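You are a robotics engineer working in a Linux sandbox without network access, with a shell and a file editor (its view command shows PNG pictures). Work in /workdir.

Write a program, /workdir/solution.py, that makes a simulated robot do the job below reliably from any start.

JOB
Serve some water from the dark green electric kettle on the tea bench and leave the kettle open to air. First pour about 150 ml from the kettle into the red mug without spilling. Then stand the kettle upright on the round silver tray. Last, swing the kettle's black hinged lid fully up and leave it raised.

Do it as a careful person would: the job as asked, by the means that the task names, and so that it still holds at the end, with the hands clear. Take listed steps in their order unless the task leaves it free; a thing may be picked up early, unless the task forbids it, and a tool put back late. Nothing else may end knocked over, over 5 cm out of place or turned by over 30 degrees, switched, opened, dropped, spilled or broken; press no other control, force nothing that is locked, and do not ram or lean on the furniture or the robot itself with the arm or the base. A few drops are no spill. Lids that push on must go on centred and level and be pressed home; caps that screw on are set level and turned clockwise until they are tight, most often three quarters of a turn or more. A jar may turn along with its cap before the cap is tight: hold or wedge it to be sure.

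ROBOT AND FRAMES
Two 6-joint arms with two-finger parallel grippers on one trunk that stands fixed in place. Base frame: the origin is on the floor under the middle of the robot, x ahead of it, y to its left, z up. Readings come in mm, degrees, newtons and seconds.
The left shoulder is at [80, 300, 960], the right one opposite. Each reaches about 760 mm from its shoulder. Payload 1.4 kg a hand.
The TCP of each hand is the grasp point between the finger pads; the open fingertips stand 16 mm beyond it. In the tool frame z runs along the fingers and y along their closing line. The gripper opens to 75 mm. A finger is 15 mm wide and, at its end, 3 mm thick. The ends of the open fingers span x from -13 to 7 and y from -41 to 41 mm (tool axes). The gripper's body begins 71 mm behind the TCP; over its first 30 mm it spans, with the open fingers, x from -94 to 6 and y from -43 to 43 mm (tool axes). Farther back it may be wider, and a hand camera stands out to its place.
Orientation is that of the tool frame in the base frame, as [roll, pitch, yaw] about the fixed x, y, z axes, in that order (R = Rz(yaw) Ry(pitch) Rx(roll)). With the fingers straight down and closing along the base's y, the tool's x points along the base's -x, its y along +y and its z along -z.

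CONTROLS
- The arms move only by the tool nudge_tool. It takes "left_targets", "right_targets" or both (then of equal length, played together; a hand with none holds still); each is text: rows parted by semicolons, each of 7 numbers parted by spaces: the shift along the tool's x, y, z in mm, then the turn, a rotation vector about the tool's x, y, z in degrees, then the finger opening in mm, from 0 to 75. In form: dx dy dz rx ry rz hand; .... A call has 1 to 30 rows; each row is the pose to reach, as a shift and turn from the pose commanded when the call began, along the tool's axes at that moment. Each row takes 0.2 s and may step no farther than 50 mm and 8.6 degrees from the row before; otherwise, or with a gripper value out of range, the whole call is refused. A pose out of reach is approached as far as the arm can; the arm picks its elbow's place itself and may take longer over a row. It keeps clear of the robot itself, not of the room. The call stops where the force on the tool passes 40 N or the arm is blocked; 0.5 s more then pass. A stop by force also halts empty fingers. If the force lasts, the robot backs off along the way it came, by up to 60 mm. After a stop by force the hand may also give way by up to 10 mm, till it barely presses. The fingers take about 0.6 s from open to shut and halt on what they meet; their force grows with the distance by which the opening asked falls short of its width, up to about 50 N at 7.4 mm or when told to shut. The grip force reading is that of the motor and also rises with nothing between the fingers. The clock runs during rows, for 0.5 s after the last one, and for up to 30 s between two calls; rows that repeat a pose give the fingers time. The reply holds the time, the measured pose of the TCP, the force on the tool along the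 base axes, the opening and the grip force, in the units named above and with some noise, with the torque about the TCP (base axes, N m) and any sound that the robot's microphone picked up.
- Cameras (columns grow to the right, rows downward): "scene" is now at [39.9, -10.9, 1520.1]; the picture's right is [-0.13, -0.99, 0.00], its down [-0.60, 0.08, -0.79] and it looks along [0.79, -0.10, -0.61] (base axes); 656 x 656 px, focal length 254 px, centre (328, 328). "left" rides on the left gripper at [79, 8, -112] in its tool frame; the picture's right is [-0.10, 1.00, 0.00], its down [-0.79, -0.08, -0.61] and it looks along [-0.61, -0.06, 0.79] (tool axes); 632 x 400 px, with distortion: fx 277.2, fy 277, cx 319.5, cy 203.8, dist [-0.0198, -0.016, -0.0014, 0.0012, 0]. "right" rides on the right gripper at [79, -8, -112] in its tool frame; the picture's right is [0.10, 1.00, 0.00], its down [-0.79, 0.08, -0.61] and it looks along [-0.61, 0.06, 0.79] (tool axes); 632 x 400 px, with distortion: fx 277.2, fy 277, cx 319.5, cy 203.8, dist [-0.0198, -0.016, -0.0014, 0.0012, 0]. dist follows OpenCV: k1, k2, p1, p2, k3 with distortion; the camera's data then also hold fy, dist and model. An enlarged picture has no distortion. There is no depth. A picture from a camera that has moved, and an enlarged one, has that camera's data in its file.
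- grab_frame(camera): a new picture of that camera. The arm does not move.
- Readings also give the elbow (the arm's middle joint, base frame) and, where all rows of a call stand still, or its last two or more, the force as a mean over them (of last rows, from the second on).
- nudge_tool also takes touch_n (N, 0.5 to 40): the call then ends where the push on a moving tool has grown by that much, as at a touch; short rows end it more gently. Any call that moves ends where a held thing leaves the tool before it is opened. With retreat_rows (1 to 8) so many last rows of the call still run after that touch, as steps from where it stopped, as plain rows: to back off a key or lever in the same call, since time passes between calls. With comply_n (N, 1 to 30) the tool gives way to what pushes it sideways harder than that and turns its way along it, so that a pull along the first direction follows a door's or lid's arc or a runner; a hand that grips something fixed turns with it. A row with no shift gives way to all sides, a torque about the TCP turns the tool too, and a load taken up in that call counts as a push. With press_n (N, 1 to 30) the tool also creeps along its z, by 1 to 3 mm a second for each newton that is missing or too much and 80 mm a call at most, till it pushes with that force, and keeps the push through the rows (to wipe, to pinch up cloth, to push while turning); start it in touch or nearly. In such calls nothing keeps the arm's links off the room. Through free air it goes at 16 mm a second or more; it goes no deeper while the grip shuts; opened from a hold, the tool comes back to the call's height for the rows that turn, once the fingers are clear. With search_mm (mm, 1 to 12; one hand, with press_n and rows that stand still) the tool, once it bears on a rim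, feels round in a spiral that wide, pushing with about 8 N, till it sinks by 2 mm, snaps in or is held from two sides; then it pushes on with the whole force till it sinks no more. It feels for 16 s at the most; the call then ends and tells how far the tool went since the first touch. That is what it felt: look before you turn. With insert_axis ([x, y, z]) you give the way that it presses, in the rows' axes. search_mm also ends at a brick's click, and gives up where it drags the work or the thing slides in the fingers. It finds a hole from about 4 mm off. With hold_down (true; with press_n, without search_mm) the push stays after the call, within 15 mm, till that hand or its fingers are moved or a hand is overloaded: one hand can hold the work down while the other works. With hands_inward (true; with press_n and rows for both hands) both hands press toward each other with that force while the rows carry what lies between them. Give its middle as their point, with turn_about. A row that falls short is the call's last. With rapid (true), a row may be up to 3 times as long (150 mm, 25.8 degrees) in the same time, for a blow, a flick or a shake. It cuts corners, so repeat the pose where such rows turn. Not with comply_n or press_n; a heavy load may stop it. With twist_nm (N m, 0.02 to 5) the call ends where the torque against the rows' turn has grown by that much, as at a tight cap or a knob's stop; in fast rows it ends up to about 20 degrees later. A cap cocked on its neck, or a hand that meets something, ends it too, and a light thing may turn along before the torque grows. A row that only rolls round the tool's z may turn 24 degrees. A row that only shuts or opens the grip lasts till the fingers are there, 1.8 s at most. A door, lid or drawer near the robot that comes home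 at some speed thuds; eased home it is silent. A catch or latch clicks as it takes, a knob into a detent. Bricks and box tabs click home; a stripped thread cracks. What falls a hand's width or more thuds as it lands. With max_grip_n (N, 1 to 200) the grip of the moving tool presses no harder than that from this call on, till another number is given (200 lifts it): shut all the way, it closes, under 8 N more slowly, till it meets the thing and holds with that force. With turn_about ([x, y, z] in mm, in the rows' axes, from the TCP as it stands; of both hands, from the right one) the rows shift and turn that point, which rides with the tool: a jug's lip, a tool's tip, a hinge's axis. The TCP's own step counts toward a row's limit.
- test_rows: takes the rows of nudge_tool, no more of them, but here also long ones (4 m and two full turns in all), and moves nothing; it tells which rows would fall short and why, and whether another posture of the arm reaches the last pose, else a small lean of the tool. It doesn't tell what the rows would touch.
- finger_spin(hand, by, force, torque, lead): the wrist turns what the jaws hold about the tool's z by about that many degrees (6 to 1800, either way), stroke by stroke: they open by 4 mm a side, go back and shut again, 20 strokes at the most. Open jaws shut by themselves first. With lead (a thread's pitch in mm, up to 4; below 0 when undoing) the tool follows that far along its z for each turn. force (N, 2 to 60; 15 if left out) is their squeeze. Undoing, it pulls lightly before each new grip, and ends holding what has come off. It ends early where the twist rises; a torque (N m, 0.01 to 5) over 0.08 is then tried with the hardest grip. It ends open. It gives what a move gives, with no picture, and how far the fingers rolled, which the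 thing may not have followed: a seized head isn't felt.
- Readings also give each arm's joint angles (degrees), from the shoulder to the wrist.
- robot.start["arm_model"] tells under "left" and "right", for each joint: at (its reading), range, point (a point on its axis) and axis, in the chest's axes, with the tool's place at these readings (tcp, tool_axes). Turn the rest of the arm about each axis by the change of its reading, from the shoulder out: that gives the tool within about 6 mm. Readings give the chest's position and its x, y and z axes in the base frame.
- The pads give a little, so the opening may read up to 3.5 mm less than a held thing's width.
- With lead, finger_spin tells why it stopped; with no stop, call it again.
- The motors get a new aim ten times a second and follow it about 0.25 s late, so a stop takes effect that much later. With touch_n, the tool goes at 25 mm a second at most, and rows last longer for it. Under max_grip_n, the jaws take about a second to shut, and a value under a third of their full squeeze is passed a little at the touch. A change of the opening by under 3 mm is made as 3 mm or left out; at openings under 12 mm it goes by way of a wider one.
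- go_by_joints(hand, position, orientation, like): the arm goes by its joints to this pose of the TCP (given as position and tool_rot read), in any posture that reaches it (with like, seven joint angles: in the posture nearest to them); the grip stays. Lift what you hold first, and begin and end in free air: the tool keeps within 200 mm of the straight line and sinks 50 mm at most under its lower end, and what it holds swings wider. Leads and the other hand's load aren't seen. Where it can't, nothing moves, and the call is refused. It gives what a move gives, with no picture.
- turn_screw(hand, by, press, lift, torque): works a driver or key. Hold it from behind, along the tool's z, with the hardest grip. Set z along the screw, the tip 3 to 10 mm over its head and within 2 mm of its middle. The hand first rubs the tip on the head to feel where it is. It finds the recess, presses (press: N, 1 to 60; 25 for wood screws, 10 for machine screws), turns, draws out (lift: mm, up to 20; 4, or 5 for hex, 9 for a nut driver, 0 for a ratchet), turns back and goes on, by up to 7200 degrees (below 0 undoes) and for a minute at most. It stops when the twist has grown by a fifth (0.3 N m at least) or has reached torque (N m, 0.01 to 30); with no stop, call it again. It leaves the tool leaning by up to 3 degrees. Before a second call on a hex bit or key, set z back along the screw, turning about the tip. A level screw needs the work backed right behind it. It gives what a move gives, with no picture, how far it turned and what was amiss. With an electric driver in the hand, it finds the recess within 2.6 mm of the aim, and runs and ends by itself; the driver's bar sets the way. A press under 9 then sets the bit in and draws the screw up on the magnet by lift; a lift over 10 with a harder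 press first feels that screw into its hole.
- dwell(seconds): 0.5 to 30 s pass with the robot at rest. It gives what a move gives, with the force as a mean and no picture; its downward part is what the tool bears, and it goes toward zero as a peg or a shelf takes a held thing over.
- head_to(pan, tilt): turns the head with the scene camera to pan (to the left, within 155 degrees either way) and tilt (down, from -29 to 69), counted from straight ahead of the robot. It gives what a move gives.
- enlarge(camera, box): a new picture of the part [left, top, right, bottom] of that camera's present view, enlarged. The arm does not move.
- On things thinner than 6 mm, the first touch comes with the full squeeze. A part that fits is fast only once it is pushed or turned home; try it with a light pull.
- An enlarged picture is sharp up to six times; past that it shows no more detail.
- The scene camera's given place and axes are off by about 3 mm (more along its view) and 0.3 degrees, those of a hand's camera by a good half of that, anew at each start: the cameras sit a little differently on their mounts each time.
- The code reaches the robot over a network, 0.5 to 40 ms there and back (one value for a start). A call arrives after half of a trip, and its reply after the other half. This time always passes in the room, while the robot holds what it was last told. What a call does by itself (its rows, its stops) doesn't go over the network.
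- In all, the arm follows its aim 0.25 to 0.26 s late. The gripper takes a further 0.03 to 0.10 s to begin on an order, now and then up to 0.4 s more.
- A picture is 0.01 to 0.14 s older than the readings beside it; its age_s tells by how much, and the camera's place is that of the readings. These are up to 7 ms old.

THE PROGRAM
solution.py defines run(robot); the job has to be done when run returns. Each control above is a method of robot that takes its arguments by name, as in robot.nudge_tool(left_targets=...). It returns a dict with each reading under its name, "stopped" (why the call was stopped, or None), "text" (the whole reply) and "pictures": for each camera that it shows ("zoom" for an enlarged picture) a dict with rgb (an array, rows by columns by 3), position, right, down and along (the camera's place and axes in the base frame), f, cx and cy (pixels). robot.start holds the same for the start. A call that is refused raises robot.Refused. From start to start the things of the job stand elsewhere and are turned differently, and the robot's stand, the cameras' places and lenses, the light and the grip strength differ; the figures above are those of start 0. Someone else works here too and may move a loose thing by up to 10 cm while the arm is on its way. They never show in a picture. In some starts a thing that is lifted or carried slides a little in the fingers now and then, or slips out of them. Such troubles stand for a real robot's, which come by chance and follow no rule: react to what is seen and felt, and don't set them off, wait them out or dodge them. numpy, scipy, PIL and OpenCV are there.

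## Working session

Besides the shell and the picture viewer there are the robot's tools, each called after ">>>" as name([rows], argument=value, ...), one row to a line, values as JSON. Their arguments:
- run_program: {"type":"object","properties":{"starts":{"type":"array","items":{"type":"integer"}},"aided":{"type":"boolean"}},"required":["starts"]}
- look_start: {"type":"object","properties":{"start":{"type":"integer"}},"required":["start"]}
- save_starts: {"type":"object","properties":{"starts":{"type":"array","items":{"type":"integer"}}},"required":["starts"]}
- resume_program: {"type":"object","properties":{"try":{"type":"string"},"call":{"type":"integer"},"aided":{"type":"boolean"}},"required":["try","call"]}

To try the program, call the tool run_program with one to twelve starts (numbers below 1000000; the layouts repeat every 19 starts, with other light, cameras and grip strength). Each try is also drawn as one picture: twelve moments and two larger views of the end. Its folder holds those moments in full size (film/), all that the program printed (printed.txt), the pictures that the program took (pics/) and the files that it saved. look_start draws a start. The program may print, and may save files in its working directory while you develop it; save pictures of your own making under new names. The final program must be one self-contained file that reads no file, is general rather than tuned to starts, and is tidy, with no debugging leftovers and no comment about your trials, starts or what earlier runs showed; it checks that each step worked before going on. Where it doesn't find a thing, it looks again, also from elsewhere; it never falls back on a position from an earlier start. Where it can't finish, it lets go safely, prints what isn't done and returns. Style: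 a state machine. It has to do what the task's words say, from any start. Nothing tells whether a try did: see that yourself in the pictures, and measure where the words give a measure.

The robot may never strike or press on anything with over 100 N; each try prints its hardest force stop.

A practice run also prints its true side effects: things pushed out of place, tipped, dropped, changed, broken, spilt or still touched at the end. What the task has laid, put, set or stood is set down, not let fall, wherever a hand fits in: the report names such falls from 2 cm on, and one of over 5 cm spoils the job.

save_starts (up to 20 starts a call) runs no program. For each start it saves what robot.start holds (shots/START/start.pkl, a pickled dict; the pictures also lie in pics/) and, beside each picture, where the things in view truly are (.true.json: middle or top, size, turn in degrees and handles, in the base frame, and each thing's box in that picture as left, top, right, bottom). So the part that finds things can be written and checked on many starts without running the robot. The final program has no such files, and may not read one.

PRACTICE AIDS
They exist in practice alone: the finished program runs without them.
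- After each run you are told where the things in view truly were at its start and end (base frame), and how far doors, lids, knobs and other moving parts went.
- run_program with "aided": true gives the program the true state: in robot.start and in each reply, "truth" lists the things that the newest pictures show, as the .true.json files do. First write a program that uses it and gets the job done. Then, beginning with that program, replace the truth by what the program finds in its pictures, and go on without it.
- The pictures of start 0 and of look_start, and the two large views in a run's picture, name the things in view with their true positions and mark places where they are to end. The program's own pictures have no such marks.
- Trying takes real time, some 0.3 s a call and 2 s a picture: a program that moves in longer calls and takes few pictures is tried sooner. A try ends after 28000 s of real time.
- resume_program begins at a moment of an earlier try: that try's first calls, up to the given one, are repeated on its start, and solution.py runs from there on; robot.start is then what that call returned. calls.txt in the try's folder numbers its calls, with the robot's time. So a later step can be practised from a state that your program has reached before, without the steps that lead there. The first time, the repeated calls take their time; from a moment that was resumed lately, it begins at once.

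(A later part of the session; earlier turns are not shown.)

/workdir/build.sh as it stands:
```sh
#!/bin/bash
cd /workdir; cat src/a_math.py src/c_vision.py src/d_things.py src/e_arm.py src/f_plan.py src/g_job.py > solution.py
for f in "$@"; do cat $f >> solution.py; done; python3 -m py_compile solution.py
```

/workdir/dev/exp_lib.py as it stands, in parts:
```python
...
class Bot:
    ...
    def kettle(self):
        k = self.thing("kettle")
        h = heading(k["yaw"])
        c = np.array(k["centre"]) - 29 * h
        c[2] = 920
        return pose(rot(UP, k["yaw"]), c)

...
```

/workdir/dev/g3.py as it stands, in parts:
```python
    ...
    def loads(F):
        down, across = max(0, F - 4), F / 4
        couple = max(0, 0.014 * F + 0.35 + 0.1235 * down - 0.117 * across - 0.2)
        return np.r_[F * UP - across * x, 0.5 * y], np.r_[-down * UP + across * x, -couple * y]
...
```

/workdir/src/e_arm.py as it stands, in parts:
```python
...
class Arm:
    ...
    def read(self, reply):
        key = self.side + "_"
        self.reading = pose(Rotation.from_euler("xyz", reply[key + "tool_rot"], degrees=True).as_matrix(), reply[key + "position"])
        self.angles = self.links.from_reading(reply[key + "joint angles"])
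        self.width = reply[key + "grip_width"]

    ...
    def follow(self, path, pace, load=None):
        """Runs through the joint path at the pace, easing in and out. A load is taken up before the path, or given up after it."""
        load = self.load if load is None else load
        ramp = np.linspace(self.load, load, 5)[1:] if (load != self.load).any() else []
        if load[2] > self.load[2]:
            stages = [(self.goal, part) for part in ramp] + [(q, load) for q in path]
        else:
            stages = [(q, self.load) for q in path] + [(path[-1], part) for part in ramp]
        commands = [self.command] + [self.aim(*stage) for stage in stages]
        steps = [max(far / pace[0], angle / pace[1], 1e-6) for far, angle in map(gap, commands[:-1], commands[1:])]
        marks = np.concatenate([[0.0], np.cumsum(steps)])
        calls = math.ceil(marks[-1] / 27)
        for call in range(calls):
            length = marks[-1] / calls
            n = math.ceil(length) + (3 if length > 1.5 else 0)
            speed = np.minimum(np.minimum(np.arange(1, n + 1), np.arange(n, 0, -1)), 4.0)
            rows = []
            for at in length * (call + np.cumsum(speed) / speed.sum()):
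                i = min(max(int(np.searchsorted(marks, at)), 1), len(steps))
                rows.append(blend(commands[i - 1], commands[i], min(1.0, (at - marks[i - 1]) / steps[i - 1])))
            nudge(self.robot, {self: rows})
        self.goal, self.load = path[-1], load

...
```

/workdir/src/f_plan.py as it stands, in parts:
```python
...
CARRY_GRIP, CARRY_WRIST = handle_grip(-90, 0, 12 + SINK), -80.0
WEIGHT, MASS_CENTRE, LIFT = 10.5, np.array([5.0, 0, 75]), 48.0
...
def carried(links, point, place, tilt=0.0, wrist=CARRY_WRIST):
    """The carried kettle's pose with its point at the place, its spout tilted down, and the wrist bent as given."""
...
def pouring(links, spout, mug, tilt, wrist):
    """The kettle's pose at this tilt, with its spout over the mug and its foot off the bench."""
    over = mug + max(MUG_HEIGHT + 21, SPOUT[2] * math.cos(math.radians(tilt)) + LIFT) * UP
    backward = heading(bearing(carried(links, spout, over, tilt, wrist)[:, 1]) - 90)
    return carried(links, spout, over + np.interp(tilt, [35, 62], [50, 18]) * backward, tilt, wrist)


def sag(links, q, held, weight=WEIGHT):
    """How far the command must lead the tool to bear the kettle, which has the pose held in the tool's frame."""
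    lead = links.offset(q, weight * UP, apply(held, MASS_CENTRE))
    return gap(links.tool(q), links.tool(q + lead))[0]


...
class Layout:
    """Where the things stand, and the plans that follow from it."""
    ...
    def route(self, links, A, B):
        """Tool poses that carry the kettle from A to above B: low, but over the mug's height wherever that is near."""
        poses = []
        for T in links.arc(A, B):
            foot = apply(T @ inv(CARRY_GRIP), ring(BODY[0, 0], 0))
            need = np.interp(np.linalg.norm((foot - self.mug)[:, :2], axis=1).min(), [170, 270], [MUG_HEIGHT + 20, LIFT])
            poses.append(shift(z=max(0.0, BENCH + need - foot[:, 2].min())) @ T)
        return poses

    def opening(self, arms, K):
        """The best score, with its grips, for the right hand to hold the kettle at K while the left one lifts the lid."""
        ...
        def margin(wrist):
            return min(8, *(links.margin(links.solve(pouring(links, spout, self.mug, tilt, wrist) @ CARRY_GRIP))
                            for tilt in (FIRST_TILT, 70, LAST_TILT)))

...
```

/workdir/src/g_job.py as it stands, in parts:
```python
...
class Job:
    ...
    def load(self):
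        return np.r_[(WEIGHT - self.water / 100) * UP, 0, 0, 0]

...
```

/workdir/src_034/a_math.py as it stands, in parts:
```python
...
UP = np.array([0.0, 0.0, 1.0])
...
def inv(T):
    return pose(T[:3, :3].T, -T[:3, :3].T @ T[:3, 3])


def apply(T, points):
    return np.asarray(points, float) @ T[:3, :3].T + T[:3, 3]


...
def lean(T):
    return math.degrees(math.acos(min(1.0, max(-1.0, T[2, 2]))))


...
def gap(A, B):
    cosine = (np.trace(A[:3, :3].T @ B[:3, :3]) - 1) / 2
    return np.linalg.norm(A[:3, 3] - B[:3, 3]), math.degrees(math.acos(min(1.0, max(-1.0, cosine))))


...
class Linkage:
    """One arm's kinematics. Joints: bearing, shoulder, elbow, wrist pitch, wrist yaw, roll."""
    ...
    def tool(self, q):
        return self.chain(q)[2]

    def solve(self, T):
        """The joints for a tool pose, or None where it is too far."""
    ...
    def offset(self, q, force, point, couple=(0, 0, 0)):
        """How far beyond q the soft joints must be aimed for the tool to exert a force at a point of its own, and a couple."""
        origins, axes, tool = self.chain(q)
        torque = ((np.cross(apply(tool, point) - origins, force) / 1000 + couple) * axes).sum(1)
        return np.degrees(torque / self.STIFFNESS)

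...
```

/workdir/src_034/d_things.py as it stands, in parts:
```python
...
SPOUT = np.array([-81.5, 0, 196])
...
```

View /workdir/runs/035_start0/film.png

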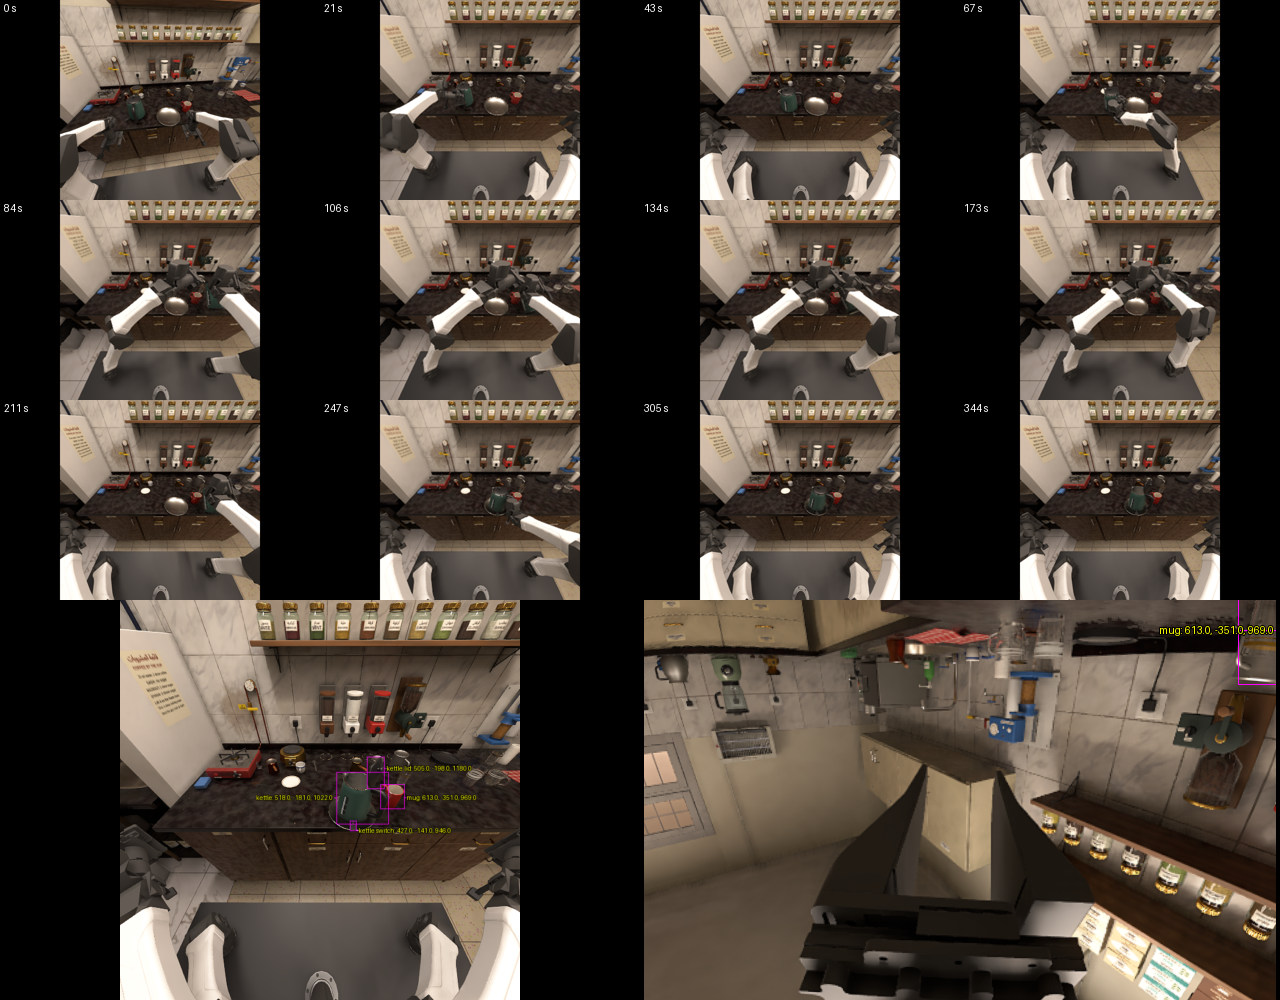

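```bash
cd /workdir; sed -n '52,55p' runs/035_start3/calls.txt | cut -c1-1500; ls runs/035_start3/film; cat > dev/r1.py <<'E'
import sys,pickle
exec(open('/workdir/dev/vlib.py').read())
for c in pickle.load(open('/workdir/runs/035_start3/ckpt.pkl','rb')):
    c=pickle.loads(c)
    if c['state']=='recover':
        r=c['right']; L=Linkage('right'); print(r['angles'],r['bias'],r['goal'],r['width'],L.tool(r['goal'])[:3,3]); print(c['layout']); print(c['job']); break
E
python3 dev/r1.py
```

```text
52 71.9 s nudge_tool
53 77.2 s nudge_tool
54 77.9 s nudge_tool
55 78.0 s grab_frame
00_0s.png
01_9s.png
02_20s.png
03_34s.png
04_46s.png
05_53s.png
06_72s.png
07_78s.png
08_80s.png
09_82s.png
10_84s.png
11_86s.png
[ 42.9  36.8  58.8   3.4 -77.7 -24.2] [ 1.9 -0.5 -1.3  2.  -5.2  2.1] [ 41.   37.3  60.1   1.4 -72.5 -26.3] 21.2 [ 567.2  -77.2 1142.4]
{'kettle': array([[ -0.4,   0.9,   0. , 537.4],
       [ -0.9,  -0.4,   0. , 186.9],
       [  0. ,   0. ,   1. , 920. ],
       [  0. ,   0. ,   0. ,   1. ]]), 'mug': array([ 646.3, -199. ,  920. ]), 'tray': array([607.6,  -8.1, 920. ]), 'edge': (array([1., 0., 0.]), np.float64(445.6113154215866)), 'lid': 0.0}
{'held': array([[  0. ,   0. ,  -1. , 126. ],
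       [ -1. ,   0. ,   0. , 123.5],
       [  0. ,   1. ,   0. , -34. ],
       [  0. ,   0. ,   0. ,   1. ]]), 'tipping': None, 'wrist': -54, 'water': 0.0, 'poured': False, 'lid_touched': False, 'unlatched': False, 'troubles': 1, 'rounds': 2}
```

View /workdir/runs/035_start3/film.png

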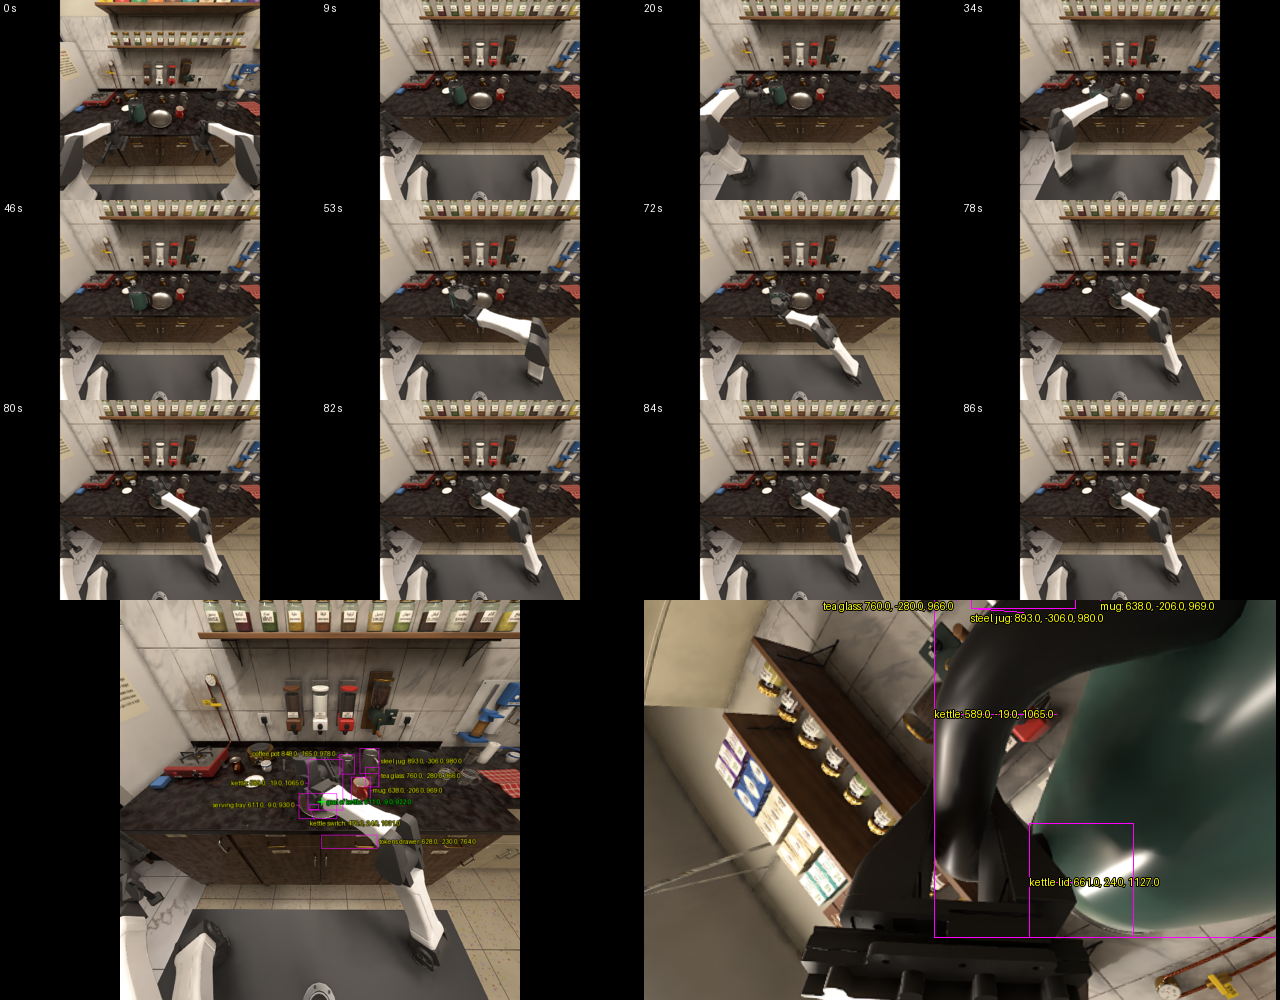

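```bash
cd /workdir; cat > dev/r1.py <<'E'
import sys,pickle
exec(open('/workdir/dev/vlib.py').read())
for c in pickle.load(open('/workdir/runs/035_start3/ckpt.pkl','rb')):
    c=pickle.loads(c)
    if c['state']=='recover': break
L=Linkage('right'); w=Layout(); vars(w).update(c['layout']); H=inv(CARRY_GRIP); bias=c['right']['bias']
A=carried(L,np.zeros(3),w.kettle[:3,3])@CARRY_GRIP
B=pouring(L,SPOUT,w.mug,52,-54)@CARRY_GRIP
for T in w.route(L,A,B):
    q=L.solve(T); K=T@H; o=L.offset(q,WEIGHT*UP,apply(H,MASS_CENTRE))
    print(T[:3,3].round(),K[:3,3].round(),round(lean(K)),q.round(),o.round(1),round(sag(L,q,H)),round(gap(L.tool(q+bias),L.tool(q+bias+o))[0]))
E
python3 dev/r1.py; grep -E "mv right.*load \[ *0\. +0\. +(10|9)" runs/035_start0/log.txt runs/035_start7/log.txt | sed -E 's/ +/ /g; s/\[ /[/g; s/runs.035_//' | cut -c1-200 | awk 'NR<9'; grep -B1 -A8 "== place" runs/035_start7/log.txt | sed -E 's/ +/ /g; s/\[ /[/g' | cut -c1-200
```

```text
[ 522.   46. 1100.] [545. 169. 970.] 2 [ 53.  42.  65. -19. -79.  -4.] [  0.   -4.8  -3.5 -12.8   0.2   7. ] 93 89
[ 528.   32. 1106.] [551. 150. 973.] 3 [ 52.  41.  66. -21. -78.  -7.] [  0.   -4.8  -3.5 -12.7   0.4   6.8] 93 88
[ 534.   17. 1115.] [557. 132. 978.] 5 [ 51.  40.  67. -22. -78. -10.] [  0.   -4.7  -3.5 -12.6   0.6   6.6] 92 87
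[ 539.    3. 1134.] [562. 113. 994.] 7 [ 49.  38.  66. -20. -77. -12.] [  0.   -4.7  -3.5 -12.5   0.7   6.4] 91 86
[ 544.  -12. 1153.] [ 567.   94. 1010.] 8 [ 48.  37.  64. -18. -76. -15.] [  0.   -4.6  -3.4 -12.4   0.8   6.2] 90 85
[ 548.  -27. 1172.] [ 571.   75. 1025.] 10 [ 46.  36.  61. -15. -75. -17.] [  0.   -4.6  -3.4 -12.3   0.8   6. ] 89 85
[ 552.  -41. 1190.] [ 575.   56. 1041.] 12 [ 45.  35.  59. -12. -74. -19.] [  0.   -4.5  -3.4 -12.2   0.9   5.8] 88 84
[ 556.  -56. 1208.] [ 577.   37. 1056.] 14 [ 43.  35.  56.  -9. -74. -21.] [  0.   -4.5  -3.4 -12.1   0.9   5.6] 88 83
[ 559.  -71. 1213.] [ 580.   18. 1058.] 15 [ 42.  34.  57.  -9. -73. -23.] [  0.   -4.4  -3.3 -12.    0.9   5.4] 87 82
[ 561.  -86. 1218.] [ 581.   -2. 1060.] 17 [ 41.  32.  58.  -9. -72. -25.] [  0.   -4.4  -3.3 -11.9   0.9   5.2] 86 81
[ 564. -100. 1222.] [ 582.  -21. 1062.] 19 [ 39.  31.  59.  -9. -71. -26.] [  0.   -4.3  -3.3 -11.8   0.9   5. ] 85 81
[ 565. -115. 1227.] [ 583.  -40. 1064.] 20 [ 38.  30.  60.  -8. -70. -28.] [  0.   -4.3  -3.3 -11.7   0.9   4.7] 84 80
[ 567. -130. 1231.] [ 583.  -59. 1066.] 22 [ 36.  29.  61.  -8. -69. -30.] [  0.   -4.2  -3.3 -11.5   0.9   4.5] 84 79
[ 568. -144. 1235.] [ 582.  -78. 1069.] 24 [ 35.  28.  62.  -8. -68. -31.] [  0.   -4.2  -3.3 -11.4   0.9   4.3] 83 78
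[ 568. -159. 1239.] [ 580.  -97. 1071.] 25 [ 33.  27.  63.  -7. -68. -32.] [  0.   -4.1  -3.2 -11.3   0.9   4. ] 82 77
[ 568. -174. 1242.] [ 578. -115. 1073.] 27 [ 32.  25.  63.  -7. -67. -34.] [  0.   -4.1  -3.2 -11.2   0.8   3.8] 81 77
[ 568. -188. 1246.] [ 576. -134. 1075.] 29 [ 31.  24.  64.  -6. -66. -35.] [  0.   -4.   -3.2 -11.    0.8   3.5] 80 76
[ 568. -202. 1249.] [ 573. -152. 1077.] 30 [ 29.  23.  65.  -5. -65. -37.] [  0.   -4.   -3.2 -10.9   0.8   3.3] 80 75
[ 566. -216. 1252.] [ 569. -171. 1079.] 32 [ 28.  22.  66.  -5. -64. -38.] [  0.   -3.9  -3.2 -10.8   0.7   3. ] 79 74
[ 565. -231. 1255.] [ 565. -189. 1081.] 34 [ 26.  21.  67.  -4. -63. -39.] [  0.   -3.9  -3.2 -10.6   0.7   2.8] 78 74
[ 563. -245. 1258.] [ 560. -207. 1082.] 35 [ 25.  20.  68.  -3. -62. -40.] [  0.   -3.8  -3.1 -10.5   0.6   2.5] 77 73
[ 561. -258. 1260.] [ 554. -224. 1084.] 37 [ 23.  19.  69.  -2. -62. -42.] [  0.   -3.8  -3.1 -10.4   0.6   2.3] 77 72
[ 558. -272. 1263.] [ 549. -241. 1086.] 39 [ 22.  18.  69.  -2. -61. -43.] [  0.   -3.7  -3.1 -10.2   0.5   2. ] 76 72
[ 555. -286. 1265.] [ 542. -258. 1088.] 40 [ 20.  17.  70.  -1. -60. -44.] [  0.   -3.6  -3.1 -10.1   0.5   1.7] 75 71
[ 552. -299. 1267.] [ 535. -275. 1089.] 42 [ 19.  15.  71.  -0. -59. -45.] [ 0.  -3.6 -3.1 -9.9  0.4  1.5] 74 70
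[ 548. -312. 1268.] [ 528. -292. 1091.] 44 [ 17.  14.  72.   1. -58. -46.] [ 0.  -3.5 -3.  -9.8  0.3  1.2] 73 69
[ 544. -325. 1270.] [ 520. -308. 1093.] 45 [ 16.  13.  73.   1. -57. -47.] [ 0.  -3.5 -3.  -9.6  0.3  0.9] 73 69
[ 540. -338. 1271.] [ 512. -323. 1094.] 47 [ 14.  12.  74.   2. -57. -49.] [ 0.  -3.4 -3.  -9.5  0.2  0.7] 72 68
[ 535. -351. 1272.] [ 503. -339. 1096.] 49 [ 13.  11.  74.   3. -56. -50.] [ 0.  -3.4 -3.  -9.3  0.1  0.4] 71 67
[ 530. -363. 1273.] [ 494. -354. 1097.] 50 [ 12.  10.  75.   4. -55. -51.] [ 0.  -3.3 -3.  -9.2  0.1  0.1] 70 67
[ 525. -375. 1262.] [ 484. -368. 1087.] 52 [ 10.   8.  80.   2. -54. -52.] [ 0.  -3.2 -3.  -9.   0.  -0.1] 70 66
start0/log.txt: 47 71.4 mv right pos [518.2 -191.4 1200.1] err [4.1 3.8 -13.1] dq [0.1 1.5 0.4 -0.1 -0.7 1. ] lag 80 w 20.3 load [0. 0. 10.5] trueK [548.6 -97.1 1053.4] yaw -132 lean 14.2 lid -0.0
start0/log.txt: 48 72.1 mv right pos [515.3 -194.9 1211.9] err [1.3 0.3 -1.3] dq [-0.1 0.2 -0.1 0.5 0.2 0.4] lag 77 w 20.3 load [0. 0. 10.5] trueK [546.3 -99.1 1066.1] yaw -131 lean 13.3 lid -0.0
start0/log.txt: 51 77.2 mv right pos [395.6 -465.6 1259. ] err [-0.1 1.6 5.9] dq [0.3 0. -1.4 1.2 0.1 0.5] lag 46 w 20.3 load [0. 0. 10.5] trueK [375.6 -424.9 1089.2] yaw -156 lean 46.9 lid -0.0
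start0/log.txt: 52 77.9 mv right pos [395.6 -466.4 1255.6] err [-0.1 0.8 2.5] dq [0.2 -0.3 0.4 -1.6 0.2 -1.2] lag 45 w 20.3 load [0. 0. 10.5] trueK [375.2 -426.3 1085.4] yaw -157 lean 47.3 lid -0.0
start0/log.txt: 60 88.0 mv right pos [394.9 -467. 1199.9] err [-0.8 0.2 3.1] dq [0.1 -0.4 0.3 -1.5 0.2 -1.2] lag 44 w 20.3 load [0. 0. 10.5] trueK [375.2 -426.7 1029.5] yaw -157 lean 47.3 lid -0.0
start0/log.txt: 61 88.7 mv right pos [394.5 -466.2 1194.9] err [-1.2 1. -1.9] dq [0.2 -0.4 0.4 0.5 -0. 0.7] lag 46 w 20.3 load [0. 0. 10.5] trueK [373.4 -425.9 1025.5] yaw -157 lean 47.6 lid -0.0
start0/log.txt: 63 91.5 mv right pos [415.9 -466.3 1198.6] err [-6.6 -2.9 -0.1] dq [-0.5 -1.6 1.5 0.1 0.7 0.8] lag 42 w 20.3 load [0. 0. 10.5] trueK [375. -432.3 1030.5] yaw -155 lean 54.4 lid -0.0
start0/log.txt: 65 93.4 mv right pos [427.8 -462.1 1196.4] err [-5.2 -2.1 1.2] dq [-0.3 -1.2 0.8 0.6 0.5 0.5] lag 41 w 20.3 load [0. 0. 10.5] trueK [379.5 -430.6 1030. ] yaw -154 lean 57.0 lid -0.0
 129 199.5 mv left pos [232.3 500.7 1132.9] err [2.8 -1.2 4.9] dq [-1.2 0.2 -0.6 -0.3 0.9 0.1] lag 6 w 0.0 load [0. 0. 0.] 
 129 199.5 == place trueK [384.6 -394. 1032.6] yaw -145 lean 48.4 lid -0.0
 131 199.5 fit find_tray tray 233/235 n1 [643. -59.7 924. ] moved 6/0.3 
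 132 205.3 mv right pos [545.6 -255.9 1219.9] err [-4.9 -6.3 6.8] dq [-0.5 -1.6 0.6 0.6 0.6 0.5] lag 70 w 20.4 load [0. 0. 9.] trueK [587.8 -176.2 1077.1] yaw -131 lean 12.9 lid -0.0
 133 206.0 mv right pos [549. -249.5 1214.5] err [-1.5 0.1 1.4] dq [0.1 -0.6 0.6 -0.4 0.3 -0.1] lag 71 w 20.4 load [0. 0. 9.] trueK [590.7 -171. 1070.6] yaw -131 lean 13.5 lid -0.0
 134 206.0 fit check_load kettle 251/283 n1 [593.1 -168.3 1068. ] moved 3/1.3 vs true [2.3 0.3 -3.5] [-0. 0.7 0.5]
 136 206.0 fit find_tray tray 206/209 n1 [642.5 -59.8 924.5] moved 6/0.3 
 137 212.2 mv right pos [596.7 -172.8 1044.8] err [-1. -0.6 -2.9] dq [0. 0.1 0.1 0.7 -0.2 -0.2] lag 6 w 20.4 load [0. 0. 0.] trueK [644.1 -64.4 925.1] yaw -121 lean 1.0 lid -0.0
 138 212.9 mv right pos [595.8 -172.5 1043.3] err [-0.9 0.3 -1.4] dq [0.1 0. 0.1 0.3 -0.3 0.5] lag 1 w 20.4 load [0. 0. 0.] trueK [644.1 -63.9 925. ] yaw -121 lean 0.8 lid -0.0
 139 214.9 fingers 36.0 right pos [596.2 -173.2 1043.7] err [-0.5 -0.4 -1. ] dq [0. 0. 0. 0.4 -0.3 0.7] lag 2 w 36.5 load [0. 0. 0.] trueK [644.3 -63. 924. ] yaw -121 lean 0.1 lid -0.0
```

```bash
cd /workdir; cat > dev/ed.py <<'E'
def sub(f,a,b):
    f='/workdir/src/'+f; s=open(f).read(); assert s.count(a)==1,(f,a,s.count(a)); open(f,'w').write(s.replace(a,b))
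E
python3 - <<'E'
exec(open('dev/ed.py').read())
sub('e_arm.py','''        steps = [max(far / pace[0], angle / pace[1], 1e-6) for far, angle in map(gap, commands[:-1], commands[1:])]
        marks = np.concatenate([[0.0], np.cumsum(steps)])
        calls = math.ceil(marks[-1] / 27)
        for call in range(calls):
            length = marks[-1] / calls
            n = math.ceil(length) + (3 if length > 1.5 else 0)
''','''        steps = [max(far / pace[0], angle / pace[1], 1e-6) for far, angle in map(gap, commands[:-1], commands[1:])]
        marks = np.concatenate([[0.0], np.cumsum(steps)])
        calls = math.ceil(marks[-1] * max(np.divide(pace, self.FREE)) / 27)     # rather go faster than halt on the way
        for call in range(calls):
            length = marks[-1] / calls
            n = min(30, math.ceil(length) + (3 if length > 1.5 else 0))
''')
sub('f_plan.py','''        return poses

''','''        return [T for T in poses[:-1] if links.margin(links.solve(T)) > 0] + poses[-1:]

''')
E
./build.sh src/y_dev.py; for s in 0 7; do ./lg 035_start$s "==|TUG|heard|check_load|STOP|FAIL" 250 | sed -n '/== place/,$p'; done
```

```text
 135 211.2 == place trueK [373.6 -423.1 1040.6] yaw -156 lean 47.0 lid -0.0
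 139 216.6 fit check_load kettle 296/347 n1 [520.1 -245.3 1070.5] moved 8/1.0 vs true [9.8 -3.4 -3.5] [-0. 0.3 0.3]
 147 233.0 == survey trueK [525.5 -161.7 924. ] yaw -126 lean 0.1 lid -0.0
 152 234.0 == unlatch trueK [525.5 -161.7 924. ] yaw -126 lean 0.1 lid -0.0
 186 276.2 TUG left pos [541.3 -147.3 1148. ] err [2. 2.5 2.8]  lag 36 w 22.9  right pos [488.3 -278.7 1023.4] err [-0.2 -1. 0.3] dq [0.1 0.1 -0.2 0.2 -0.4 -1.1] lag 5 w 20.3 load [0. 0. 0.] trueK [535.4 -157.5 925.2] yaw -126 lean 0.7 lid 0.4
 187 281.9 TUG left pos [534.6 -156.1 1176.1] err [-4.7 -6.3 30.9]  lag 19 w 21.8  right pos [488.2 -278.2 1024.4] err [-0.3 -0.5 1.3] dq [0.2 0. -0.2 0.1 -0.2 -2.2] lag 5 w 20.3 load [0. 0. 0.] trueK [535.5 -158.7 924. ] yaw -126 lean 0.1 lid 22.1
 197 303.7 == survey trueK [535.6 -158.6 924.2] yaw -126 lean 0.2 lid 2.8
 202 304.7 == swing trueK [535.6 -158.6 924.2] yaw -126 lean 0.2 lid 2.8
 224 341.7 == survey trueK [536.2 -157.8 924.1] yaw -128 lean 0.1 lid 81.9
 129 199.5 == place trueK [384.6 -394. 1032.6] yaw -145 lean 48.4 lid -0.0
 134 206.0 fit check_load kettle 251/283 n1 [593.1 -168.3 1068. ] moved 3/1.3 vs true [2.3 0.3 -3.5] [-0. 0.7 0.5]
 142 223.2 == survey trueK [643.4 -63.3 924. ] yaw -121 lean 0.2 lid -0.0
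 147 224.2 == unlatch trueK [643.4 -63.3 924. ] yaw -121 lean 0.2 lid -0.0
 177 265.4 TUG left pos [652. -42.2 1147.8] err [1.6 3.3 3.1]  lag 41 w 22.8  right pos [609.1 -176.3 1023.5] err [-0.8 -0.6 0.7] dq [0.1 -0.1 0.1 -0.1 -0.4 -0.4] lag 6 w 20.2 load [0. 0. 0.] trueK [650.2 -62.2 925.3] yaw -121 lean 1.0 lid 0.1
 178 271.2 TUG left pos [651.5 -43. 1149.1] err [1.1 2.5 4.4]  lag 41 w 22.8  right pos [608.9 -176.4 1023.2] err [-0.9 -0.6 0.4] dq [0.1 -0.1 0.1 0. -0.4 -0.4] lag 6 w 20.2 load [0. 0. 0.] trueK [650.8 -62.4 925.3] yaw -121 lean 1.0 lid 0.1
 179 277.1 TUG left pos [646. -50. 1174.7] err [-4.4 -4.5 30.1]  lag 21 w 21.8  right pos [608.8 -175. 1023.3] err [-1. 0.7 0.5] dq [0.3 0. 0.1 -0.3 -0.4 -1.5] lag 7 w 20.2 load [0. 0. 0.] trueK [651.3 -64.1 923.9] yaw -121 lean 0.1 lid 19.6
 189 299.7 == survey trueK [650.5 -64.4 923.5] yaw -121 lean 0.4 lid 2.9
 194 300.7 == swing trueK [650.5 -64.4 923.5] yaw -121 lean 0.4 lid 2.9
 214 335.9 == survey trueK [648.1 -60.4 924. ] yaw -122 lean 0.3 lid 81.8
```

>>> run_program(starts=[3,4,9,12,18], aided=true)

```text
start 3: the program ran to its end; ended at 1022 s after 712 calls; force stops 0; side effects: none; picture: runs/036_start3/film.png
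truly, at the start (base frame, mm): kettle middle [595.0, 215.0, 1018.0], turned -179.0 degrees; mug middle [638.0, -206.0, 969.0], turned -165.0 degrees; serving tray top [611.0, -8.0, 922.0], turned 88.0 degrees; kettle lid middle [623.0, 214.0, 1119.0], turned to -0.0 degrees (shut 0.0, open 82.0); kettle switch middle [569.0, 311.0, 942.0], turned to -0.0 degrees (shut 0.0, open 14.0); tokens drawer middle [628.0, -230.0, 764.0], slid to 0.0 (shut 0.0, open 336.0); spoons drawer middle [628.0, 221.0, 764.0], slid to 0.0 (shut 0.0, open 336.0); serving tray middle [611.0, -8.0, 930.0], turned 88.0 degrees
truly, at the end (base frame, mm): kettle middle [578.0, -50.0, 1022.0], turned -104.0 degrees; mug middle [638.0, -206.0, 969.0], turned -165.0 degrees; serving tray top [600.0, -23.0, 922.0], turned 88.0 degrees; kettle lid middle [575.0, -66.0, 1179.0], turned to 75.8 degrees (shut 0.0, open 82.0)
truly, parts that move: kettle lid turns from 0 (shut) to 82 (open) degrees: -0 at the start, -0 to 82 on the way, 75.8 at the end; kettle switch turns from 0 (shut) to 14 (open) degrees: -0 at the start, -0 to -0 on the way, 0 at the end; tokens drawer slides from 0 (shut) to 336 (open) mm: 0 at the start, 0 to 0 on the way, 0 at the end; spoons drawer slides from 0 (shut) to 336 (open) mm: 0 at the start, 0 to 0 on the way, 0 at the end; sugar plunger slides from 0 (shut) to 12 (open) mm: -0 at the start, -0 to -0 on the way, -0 at the end; tea plunger slides from 0 (shut) to 12 (open) mm: -0 at the start, -0 to -0 on the way, -0 at the end
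Trouble in pour: row 1 (row 1: the arm would meet the other arm; short by 4.0 mm and 1.0 degrees)
Trouble in pour: row 1 (row 1: the arm would meet the other arm; short by 3.0 mm and 1.0 degrees)
Trouble in pour: row 2 (row 2: the arm would meet the other arm; short by 5.0 mm and 1.0 degrees)
Done: about 146 ml poured.

start 4: the program ran to its end; ended at 718 s after 484 calls; force stops 0; side effects: none; picture: runs/036_start4/film.png
truly, at the start (base frame, mm): kettle middle [502.0, 183.0, 1018.0], turned 91.0 degrees; mug middle [565.0, -303.0, 969.0], turned -91.0 degrees; serving tray top [550.0, -60.0, 922.0], turned 0.0 degrees; kettle lid middle [501.0, 155.0, 1119.0], turned to -0.0 degrees (shut 0.0, open 82.0); saucer middle [670.0, 280.0, 928.0], turned -115.0 degrees; spoons drawer middle [528.0, 121.0, 764.0], slid to 0.0 (shut 0.0, open 336.0); tokens drawer middle [528.0, -330.0, 764.0], slid to 0.0 (shut 0.0, open 336.0); tea glass middle [660.0, -380.0, 966.0], turned 150.0 degrees; serving tray middle [550.0, -60.0, 930.0], turned 0.0 degrees
truly, at the end (base frame, mm): kettle middle [545.0, -64.0, 1022.0], turned -148.0 degrees; mug middle [565.0, -303.0, 969.0], turned -91.0 degrees; serving tray top [553.0, -62.0, 922.0], turned 1.0 degrees; kettle lid middle [526.0, -76.0, 1180.0], turned to 81.9 degrees (shut 0.0, open 82.0)
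truly, parts that move: kettle lid turns from 0 (shut) to 82 (open) degrees: -0 at the start, -0 to 82 on the way, 81.9 at the end; spoons drawer slides from 0 (shut) to 336 (open) mm: 0 at the start, 0 to 0 on the way, 0 at the end; tokens drawer slides from 0 (shut) to 336 (open) mm: 0 at the start, 0 to 0 on the way, 0 at the end; gas knob turns from 0 (shut) to 160 (open) degrees: 0 at the start, 0 to 0 on the way, 0 at the end; coffee plate dial turns from 0 (shut) to 160 (open) degrees: 0 at the start, 0 to 0 on the way, 0 at the end; kettle switch turns from 0 (shut) to 14 (open) degrees: -0 at the start, -0 to -0 on the way, 0 at the end; mill crank turns from 0 (shut) to 360 (open) degrees: -0 at the start, -0 to -0 on the way, -0 at the end; tea plunger slides from 0 (shut) to 12 (open) mm: -0 at the start, -0 to -0 on the way, -0 at the end
Done: about 154 ml poured.

start 9: the program ran to its end; ended at 716 s after 513 calls; force stops 0; side effects: none; picture: runs/036_start9/film.png
truly, at the start (base frame, mm): kettle middle [443.0, 250.0, 1018.0], turned 92.0 degrees; mug middle [485.0, -245.0, 969.0], turned 179.0 degrees; serving tray top [438.0, -21.0, 922.0], turned 100.0 degrees; kettle lid middle [443.0, 222.0, 1119.0], turned to -0.0 degrees (shut 0.0, open 82.0); kettle switch middle [539.0, 277.0, 942.0], turned to -0.0 degrees (shut 0.0, open 14.0); saucer middle [670.0, 280.0, 928.0], turned -115.0 degrees; tokens drawer middle [528.0, -330.0, 764.0], slid to 0.0 (shut 0.0, open 336.0); serving tray middle [438.0, -21.0, 930.0], turned 100.0 degrees; spoons drawer middle [528.0, 121.0, 764.0], slid to 0.0 (shut 0.0, open 336.0); tea glass middle [660.0, -380.0, 966.0], turned 150.0 degrees
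truly, at the end (base frame, mm): kettle middle [447.0, -31.0, 1022.0], turned -107.0 degrees; mug middle [485.0, -245.0, 969.0], turned 178.0 degrees; serving tray top [442.0, -17.0, 922.0], turned 99.0 degrees; kettle lid middle [456.0, -4.0, 1123.0], turned to -0.0 degrees (shut 0.0, open 82.0)
truly, parts that move: kettle lid turns from 0 (shut) to 82 (open) degrees: -0 at the start, -0 to -0 on the way, -0 at the end; kettle switch turns from 0 (shut) to 14 (open) degrees: -0 at the start, -0 to -0 on the way, 0 at the end; tokens drawer slides from 0 (shut) to 336 (open) mm: 0 at the start, 0 to 0 on the way, 0 at the end; spoons drawer slides from 0 (shut) to 336 (open) mm: 0 at the start, 0 to 0 on the way, 0 at the end; gas knob turns from 0 (shut) to 160 (open) degrees: 0 at the start, 0 to 0 on the way, 0 at the end; coffee plate dial turns from 0 (shut) to 160 (open) degrees: 0 at the start, 0 to 0 on the way, 0 at the end
Trouble in unlatch: the kettle is not where it was
Trouble in unlatch: the kettle is not where it was
Not done: raising the lid

start 12: the program ran to its end; ended at 385 s after 278 calls; force stops 0; side effects: none; picture: runs/036_start12/film.png
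truly, at the start (base frame, mm): kettle middle [568.0, 186.0, 1018.0], turned 176.0 degrees; mug middle [605.0, -427.0, 969.0], turned -124.0 degrees; serving tray top [610.0, -148.0, 922.0], turned 178.0 degrees; kettle lid middle [596.0, 184.0, 1119.0], turned to -0.0 degrees (shut 0.0, open 82.0); kettle switch middle [550.0, 284.0, 942.0], turned to -0.0 degrees (shut 0.0, open 14.0); serving tray middle [610.0, -148.0, 930.0], turned 178.0 degrees; tokens drawer middle [628.0, -430.0, 764.0], slid to 0.0 (shut 0.0, open 336.0); spoons drawer middle [628.0, 21.0, 764.0], slid to 0.0 (shut 0.0, open 336.0)
truly, at the end (base frame, mm): kettle middle [610.0, -175.0, 1022.0], turned -128.0 degrees; mug middle [605.0, -427.0, 969.0], turned -124.0 degrees; kettle lid middle [628.0, -153.0, 1126.0], turned to 2.9 degrees (shut 0.0, open 82.0)
truly, parts that move: kettle lid turns from 0 (shut) to 82 (open) degrees: -0 at the start, -0 to 16.3 on the way, 2.9 at the end; kettle switch turns from 0 (shut) to 14 (open) degrees: -0 at the start, -0 to -0 on the way, 0 at the end; tokens drawer slides from 0 (shut) to 336 (open) mm: 0 at the start, 0 to 0 on the way, 0 at the end; spoons drawer slides from 0 (shut) to 336 (open) mm: 0 at the start, 0 to 0 on the way, 0 at the end; gas knob turns from 0 (shut) to 160 (open) degrees: 0 at the start, 0 to 0 on the way, 0 at the end; coffee plunger slides from 0 (shut) to 12 (open) mm: -0 at the start, -0 to -0 on the way, -0 at the end; sugar plunger slides from 0 (shut) to 12 (open) mm: -0 at the start, -0 to -0 on the way, -0 at the end
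Trouble in unlatch: stopped in row 26 (left hand): the arm was blocked; the commanded pose is now the measured one
Trouble in swing: the hands cannot get at the lid
Trouble in swing: the hands cannot get at the lid
Trouble in swing: the hands cannot get at the lid
Trouble in swing: the hands cannot get at the lid
Trouble in swing: the hands cannot get at the lid
Trouble in swing: the hands cannot get at the lid
Not done: raising the lid

start 18: the program ran to its end; ended at 513 s after 332 calls; force stops 0; side effects: none; picture: runs/036_start18/film.png
truly, at the start (base frame, mm): kettle middle [539.0, 240.0, 1018.0], turned 164.0 degrees; mug middle [575.0, -323.0, 969.0], turned -8.0 degrees; serving tray top [597.0, -14.0, 922.0], turned 171.0 degrees; kettle lid middle [566.0, 231.0, 1119.0], turned to -0.0 degrees (shut 0.0, open 82.0); kettle switch middle [542.0, 339.0, 942.0], turned to -0.0 degrees (shut 0.0, open 14.0); tokens drawer middle [628.0, -330.0, 764.0], slid to 0.0 (shut 0.0, open 336.0); spoons drawer middle [628.0, 121.0, 764.0], slid to 0.0 (shut 0.0, open 336.0); serving tray middle [597.0, -14.0, 930.0], turned 171.0 degrees; saucer middle [770.0, 280.0, 928.0], turned -115.0 degrees
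truly, at the end (base frame, mm): kettle middle [596.0, -29.0, 1022.0], turned -97.0 degrees; mug middle [575.0, -323.0, 969.0], turned -8.0 degrees; serving tray top [602.0, -22.0, 922.0], turned 171.0 degrees; kettle lid middle [594.0, -50.0, 1180.0], turned to 82.0 degrees (shut 0.0, open 82.0)
truly, parts that move: kettle lid turns from 0 (shut) to 82 (open) degrees: -0 at the start, -0 to 82 on the way, 82 at the end; kettle switch turns from 0 (shut) to 14 (open) degrees: -0 at the start, -0 to -0 on the way, 0 at the end; tokens drawer slides from 0 (shut) to 336 (open) mm: 0 at the start, 0 to 0 on the way, 0 at the end; spoons drawer slides from 0 (shut) to 336 (open) mm: 0 at the start, 0 to 0 on the way, 0 at the end; coffee plunger slides from 0 (shut) to 12 (open) mm: -0 at the start, -0 to -0 on the way, -0 at the end; sugar plunger slides from 0 (shut) to 12 (open) mm: -0 at the start, -0 to -0 on the way, -0 at the end
Done: about 147 ml poured.
```

```bash
cd /workdir; for s in 3 4; do echo; echo START $s; ./lg 036_start$s "==|heard|check_load|STOP|FAIL" 130 | sed 's/trueK //'; done
```

```text
START 3
 0 0.0 == prepare [623.8 214.8 920. ] yaw -179 lean 0.1 lid -0.0
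 2 7.5 == survey [623.8 214.8 920. ] yaw -179 lean 0.1 lid -0.0
 7 8.7 == turn [623.8 214.8 920. ] yaw -179 lean 0.1 lid -0.0
 25 42.2 == survey [562.5 191.8 920. ] yaw -109 lean 0.1 lid -0.0
 30 43.2 == take [562.5 191.8 920. ] yaw -109 lean 0.1 lid -0.0
 49 74.8 fit check_load kettle 109/216 n7 [482.7 -356.9 1088.1] moved 11/10.2 vs true [-11.8 10.3 6.8] [14.2 1. 9.2]
 49 74.8 == carry [486.4 -358.7 1081.8] yaw -159 lean 52.6 lid -0.0
 52 77.0 == aim [455.5 -330.2 1083.8] yaw -166 lean 51.9 lid -0.0
 61 86.3 == pour [455.6 -330.4 1084.2] yaw -166 lean 51.9 lid None
 127 184.7 == recover [466.4 -293.2 1131.8] yaw 121 lean 89.8 lid 0.0
 129 196.0 == carry [457. -329.5 1061.1] yaw -167 lean 50.2 lid -0.0
 135 201.3 == aim [455.3 -325.8 1087.6] yaw -166 lean 51.0 lid None
 144 210.9 == pour [455.6 -325.6 1086.5] yaw -165 lean 50.9 lid -0.0
 236 334.5 == recover [464. -288.9 1127.3] yaw 123 lean 89.5 lid -0.0
 238 345.7 == carry [457.4 -330.1 1064.6] yaw -167 lean 50.2 lid -0.0
 244 350.4 == aim [453.5 -326.7 1087.5] yaw -165 lean 51.4 lid None
 252 359.4 == pour [454.1 -326.4 1086.5] yaw -164 lean 51.3 lid -0.0
 347 488.9 == recover [465.6 -292.2 1130.9] yaw 120 lean 90.3 lid 0.0
 349 500.2 == carry [454.1 -326. 1061.6] yaw -161 lean 50.0 lid -0.0
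 355 505.5 == aim [454.9 -320.3 1086.4] yaw -158 lean 50.2 lid None
 364 515.2 == pour [454.5 -321.4 1086.3] yaw -159 lean 50.6 lid -0.0
 499 697.9 == place [445. -296.1 1027.6] yaw -156 lean 50.0 lid -0.0
 505 704.5 fit check_load kettle 158/273 n7 [564.8 -124.6 1056.1] moved 12/5.6 vs true [0.1 1.1 -6.6] [7.7 -0. 7.3]
 513 723.3 == survey [598.3 -32.8 924. ] yaw -120 lean 0.1 lid -0.0
 518 724.3 == unlatch [598.3 -32.8 924. ] yaw -120 lean 0.1 lid -0.0
 562 807.7 == survey [585.6 -47.7 924. ] yaw -120 lean 0.0 lid 2.9
 567 808.7 == swing [585.6 -47.7 924. ] yaw -120 lean 0.0 lid 2.9
 586 842.7 == survey [587. -43.9 924.1] yaw -121 lean 0.1 lid 2.9
 591 843.7 == swing [587. -43.9 924.1] yaw -121 lean 0.1 lid 2.9
 610 877.6 == survey [584.8 -40.6 923.6] yaw -117 lean 0.5 lid 2.9
 615 878.7 == swing [584.8 -40.6 923.6] yaw -117 lean 0.5 lid 2.9
 635 913.6 == survey [583.5 -34.9 924. ] yaw -114 lean 0.2 lid 2.9
 640 914.6 == swing [583.5 -34.9 924. ] yaw -114 lean 0.2 lid 2.9
 660 949.8 == survey [584.6 -29. 923.8] yaw -110 lean 0.2 lid 2.9
 665 950.8 == swing [584.6 -29. 923.8] yaw -110 lean 0.2 lid 2.9
 684 985.0 == survey [586.4 -25.4 924. ] yaw -107 lean 0.1 lid 2.9
 689 986.0 == swing [586.4 -25.4 924. ] yaw -107 lean 0.1 lid 2.9
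 707 1019.8 == survey [584.7 -22.3 923.7] yaw -104 lean 0.3 lid 75.8

START 4
 0 0.0 == prepare [502.3 154.3 920. ] yaw 91 lean 0.2 lid -0.0
 2 7.5 == survey [502.3 154.3 920. ] yaw 91 lean 0.2 lid -0.0
 7 8.6 == turn [502.3 154.3 920. ] yaw 91 lean 0.2 lid -0.0
 26 40.5 == survey [483.4 163. 920. ] yaw 156 lean 0.1 lid -0.0
 31 41.5 == turn [483.4 163.4 920. ] yaw 156 lean 0.1 lid -0.0
 52 80.3 == survey [443.6 132.9 920.1] yaw -126 lean 0.1 lid -0.0
 57 81.3 == turn [443.6 132.9 920.1] yaw -126 lean 0.1 lid -0.0
 75 112.4 == survey [445.8 103.6 919.9] yaw -93 lean 0.1 lid -0.0
 80 113.4 == take [445.8 103.6 919.9] yaw -93 lean 0.1 lid -0.0
 100 141.3 fit check_load kettle 311/333 n1 [471.1 22.8 1016.8] moved 13/4.9 vs true [3.5 2.5 -3.9] [-0.5 0.8 0.4]
 100 141.3 == carry [468.4 17.6 1019. ] yaw -118 lean 7.3 lid -0.0
 104 148.3 == aim [344.1 -383.1 1093.7] yaw -147 lean 47.8 lid -0.0
 111 156.3 == pour [343.5 -384.6 1093.9] yaw -147 lean 47.8 lid -0.0
 178 262.7 == place [364.5 -374.7 1038.1] yaw -149 lean 48.3 lid -0.0
 183 269.3 fit check_load kettle 302/352 n1 [530.6 -141.7 1069.3] moved 4/8.8 vs true [4.2 1.4 -5.3] [-0.4 0.7 0.1]
 191 286.5 == survey [543.9 -63.4 923.9] yaw -118 lean 0.2 lid -0.0
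 196 287.6 == unlatch [543.9 -63.4 923.9] yaw -118 lean 0.2 lid -0.0
 238 366.6 == survey [545.5 -61.8 923.7] yaw -119 lean 0.3 lid 2.9
 243 367.6 == swing [545.5 -61.8 923.7] yaw -119 lean 0.3 lid 2.9
 264 404.0 == survey [545.8 -61.1 924. ] yaw -120 lean 0.0 lid 2.9
 269 405.0 == swing [545.8 -61.1 924. ] yaw -120 lean 0.0 lid 2.9
 288 439.4 == survey [550. -52.9 924.1] yaw -126 lean 0.1 lid 2.9
 293 440.4 == swing [550. -52.9 924.1] yaw -126 lean 0.1 lid 2.9
 315 476.0 == survey [548.9 -51.1 924.1] yaw -128 lean 0.2 lid 2.9
 320 477.0 == swing [548.9 -51.1 924.1] yaw -128 lean 0.2 lid 2.9
 340 511.5 == survey [554.2 -44.3 923.8] yaw -134 lean 0.2 lid 2.9
 345 512.5 == swing [554.2 -44.3 923.8] yaw -134 lean 0.2 lid 2.9
 363 545.3 == survey [558.9 -43.4 923.7] yaw -137 lean 0.3 lid 2.9
 368 546.3 == swing [558.9 -43.4 923.7] yaw -137 lean 0.3 lid 2.9
 386 578.9 == survey [562.3 -44.1 923.9] yaw -141 lean 0.3 lid 2.9
 391 579.9 == swing [562.3 -44.1 923.9] yaw -141 lean 0.3 lid 2.9
 409 613.0 == survey [565.4 -44.1 924.1] yaw -145 lean 0.1 lid 2.9
 414 614.0 == swing [565.4 -44.1 924.1] yaw -145 lean 0.1 lid 2.9
 433 647.5 == survey [564.5 -43.3 923.7] yaw -145 lean 0.3 lid 2.9
 438 648.5 == swing [564.5 -43.3 923.7] yaw -145 lean 0.3 lid 2.9
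 457 682.0 == survey [567.3 -44.9 923.8] yaw -146 lean 0.3 lid 2.9
 462 683.0 == swing [567.3 -44.9 923.8] yaw -146 lean 0.3 lid 2.9
 479 715.0 == survey [569.3 -48.9 924. ] yaw -148 lean 0.0 lid 81.9
```

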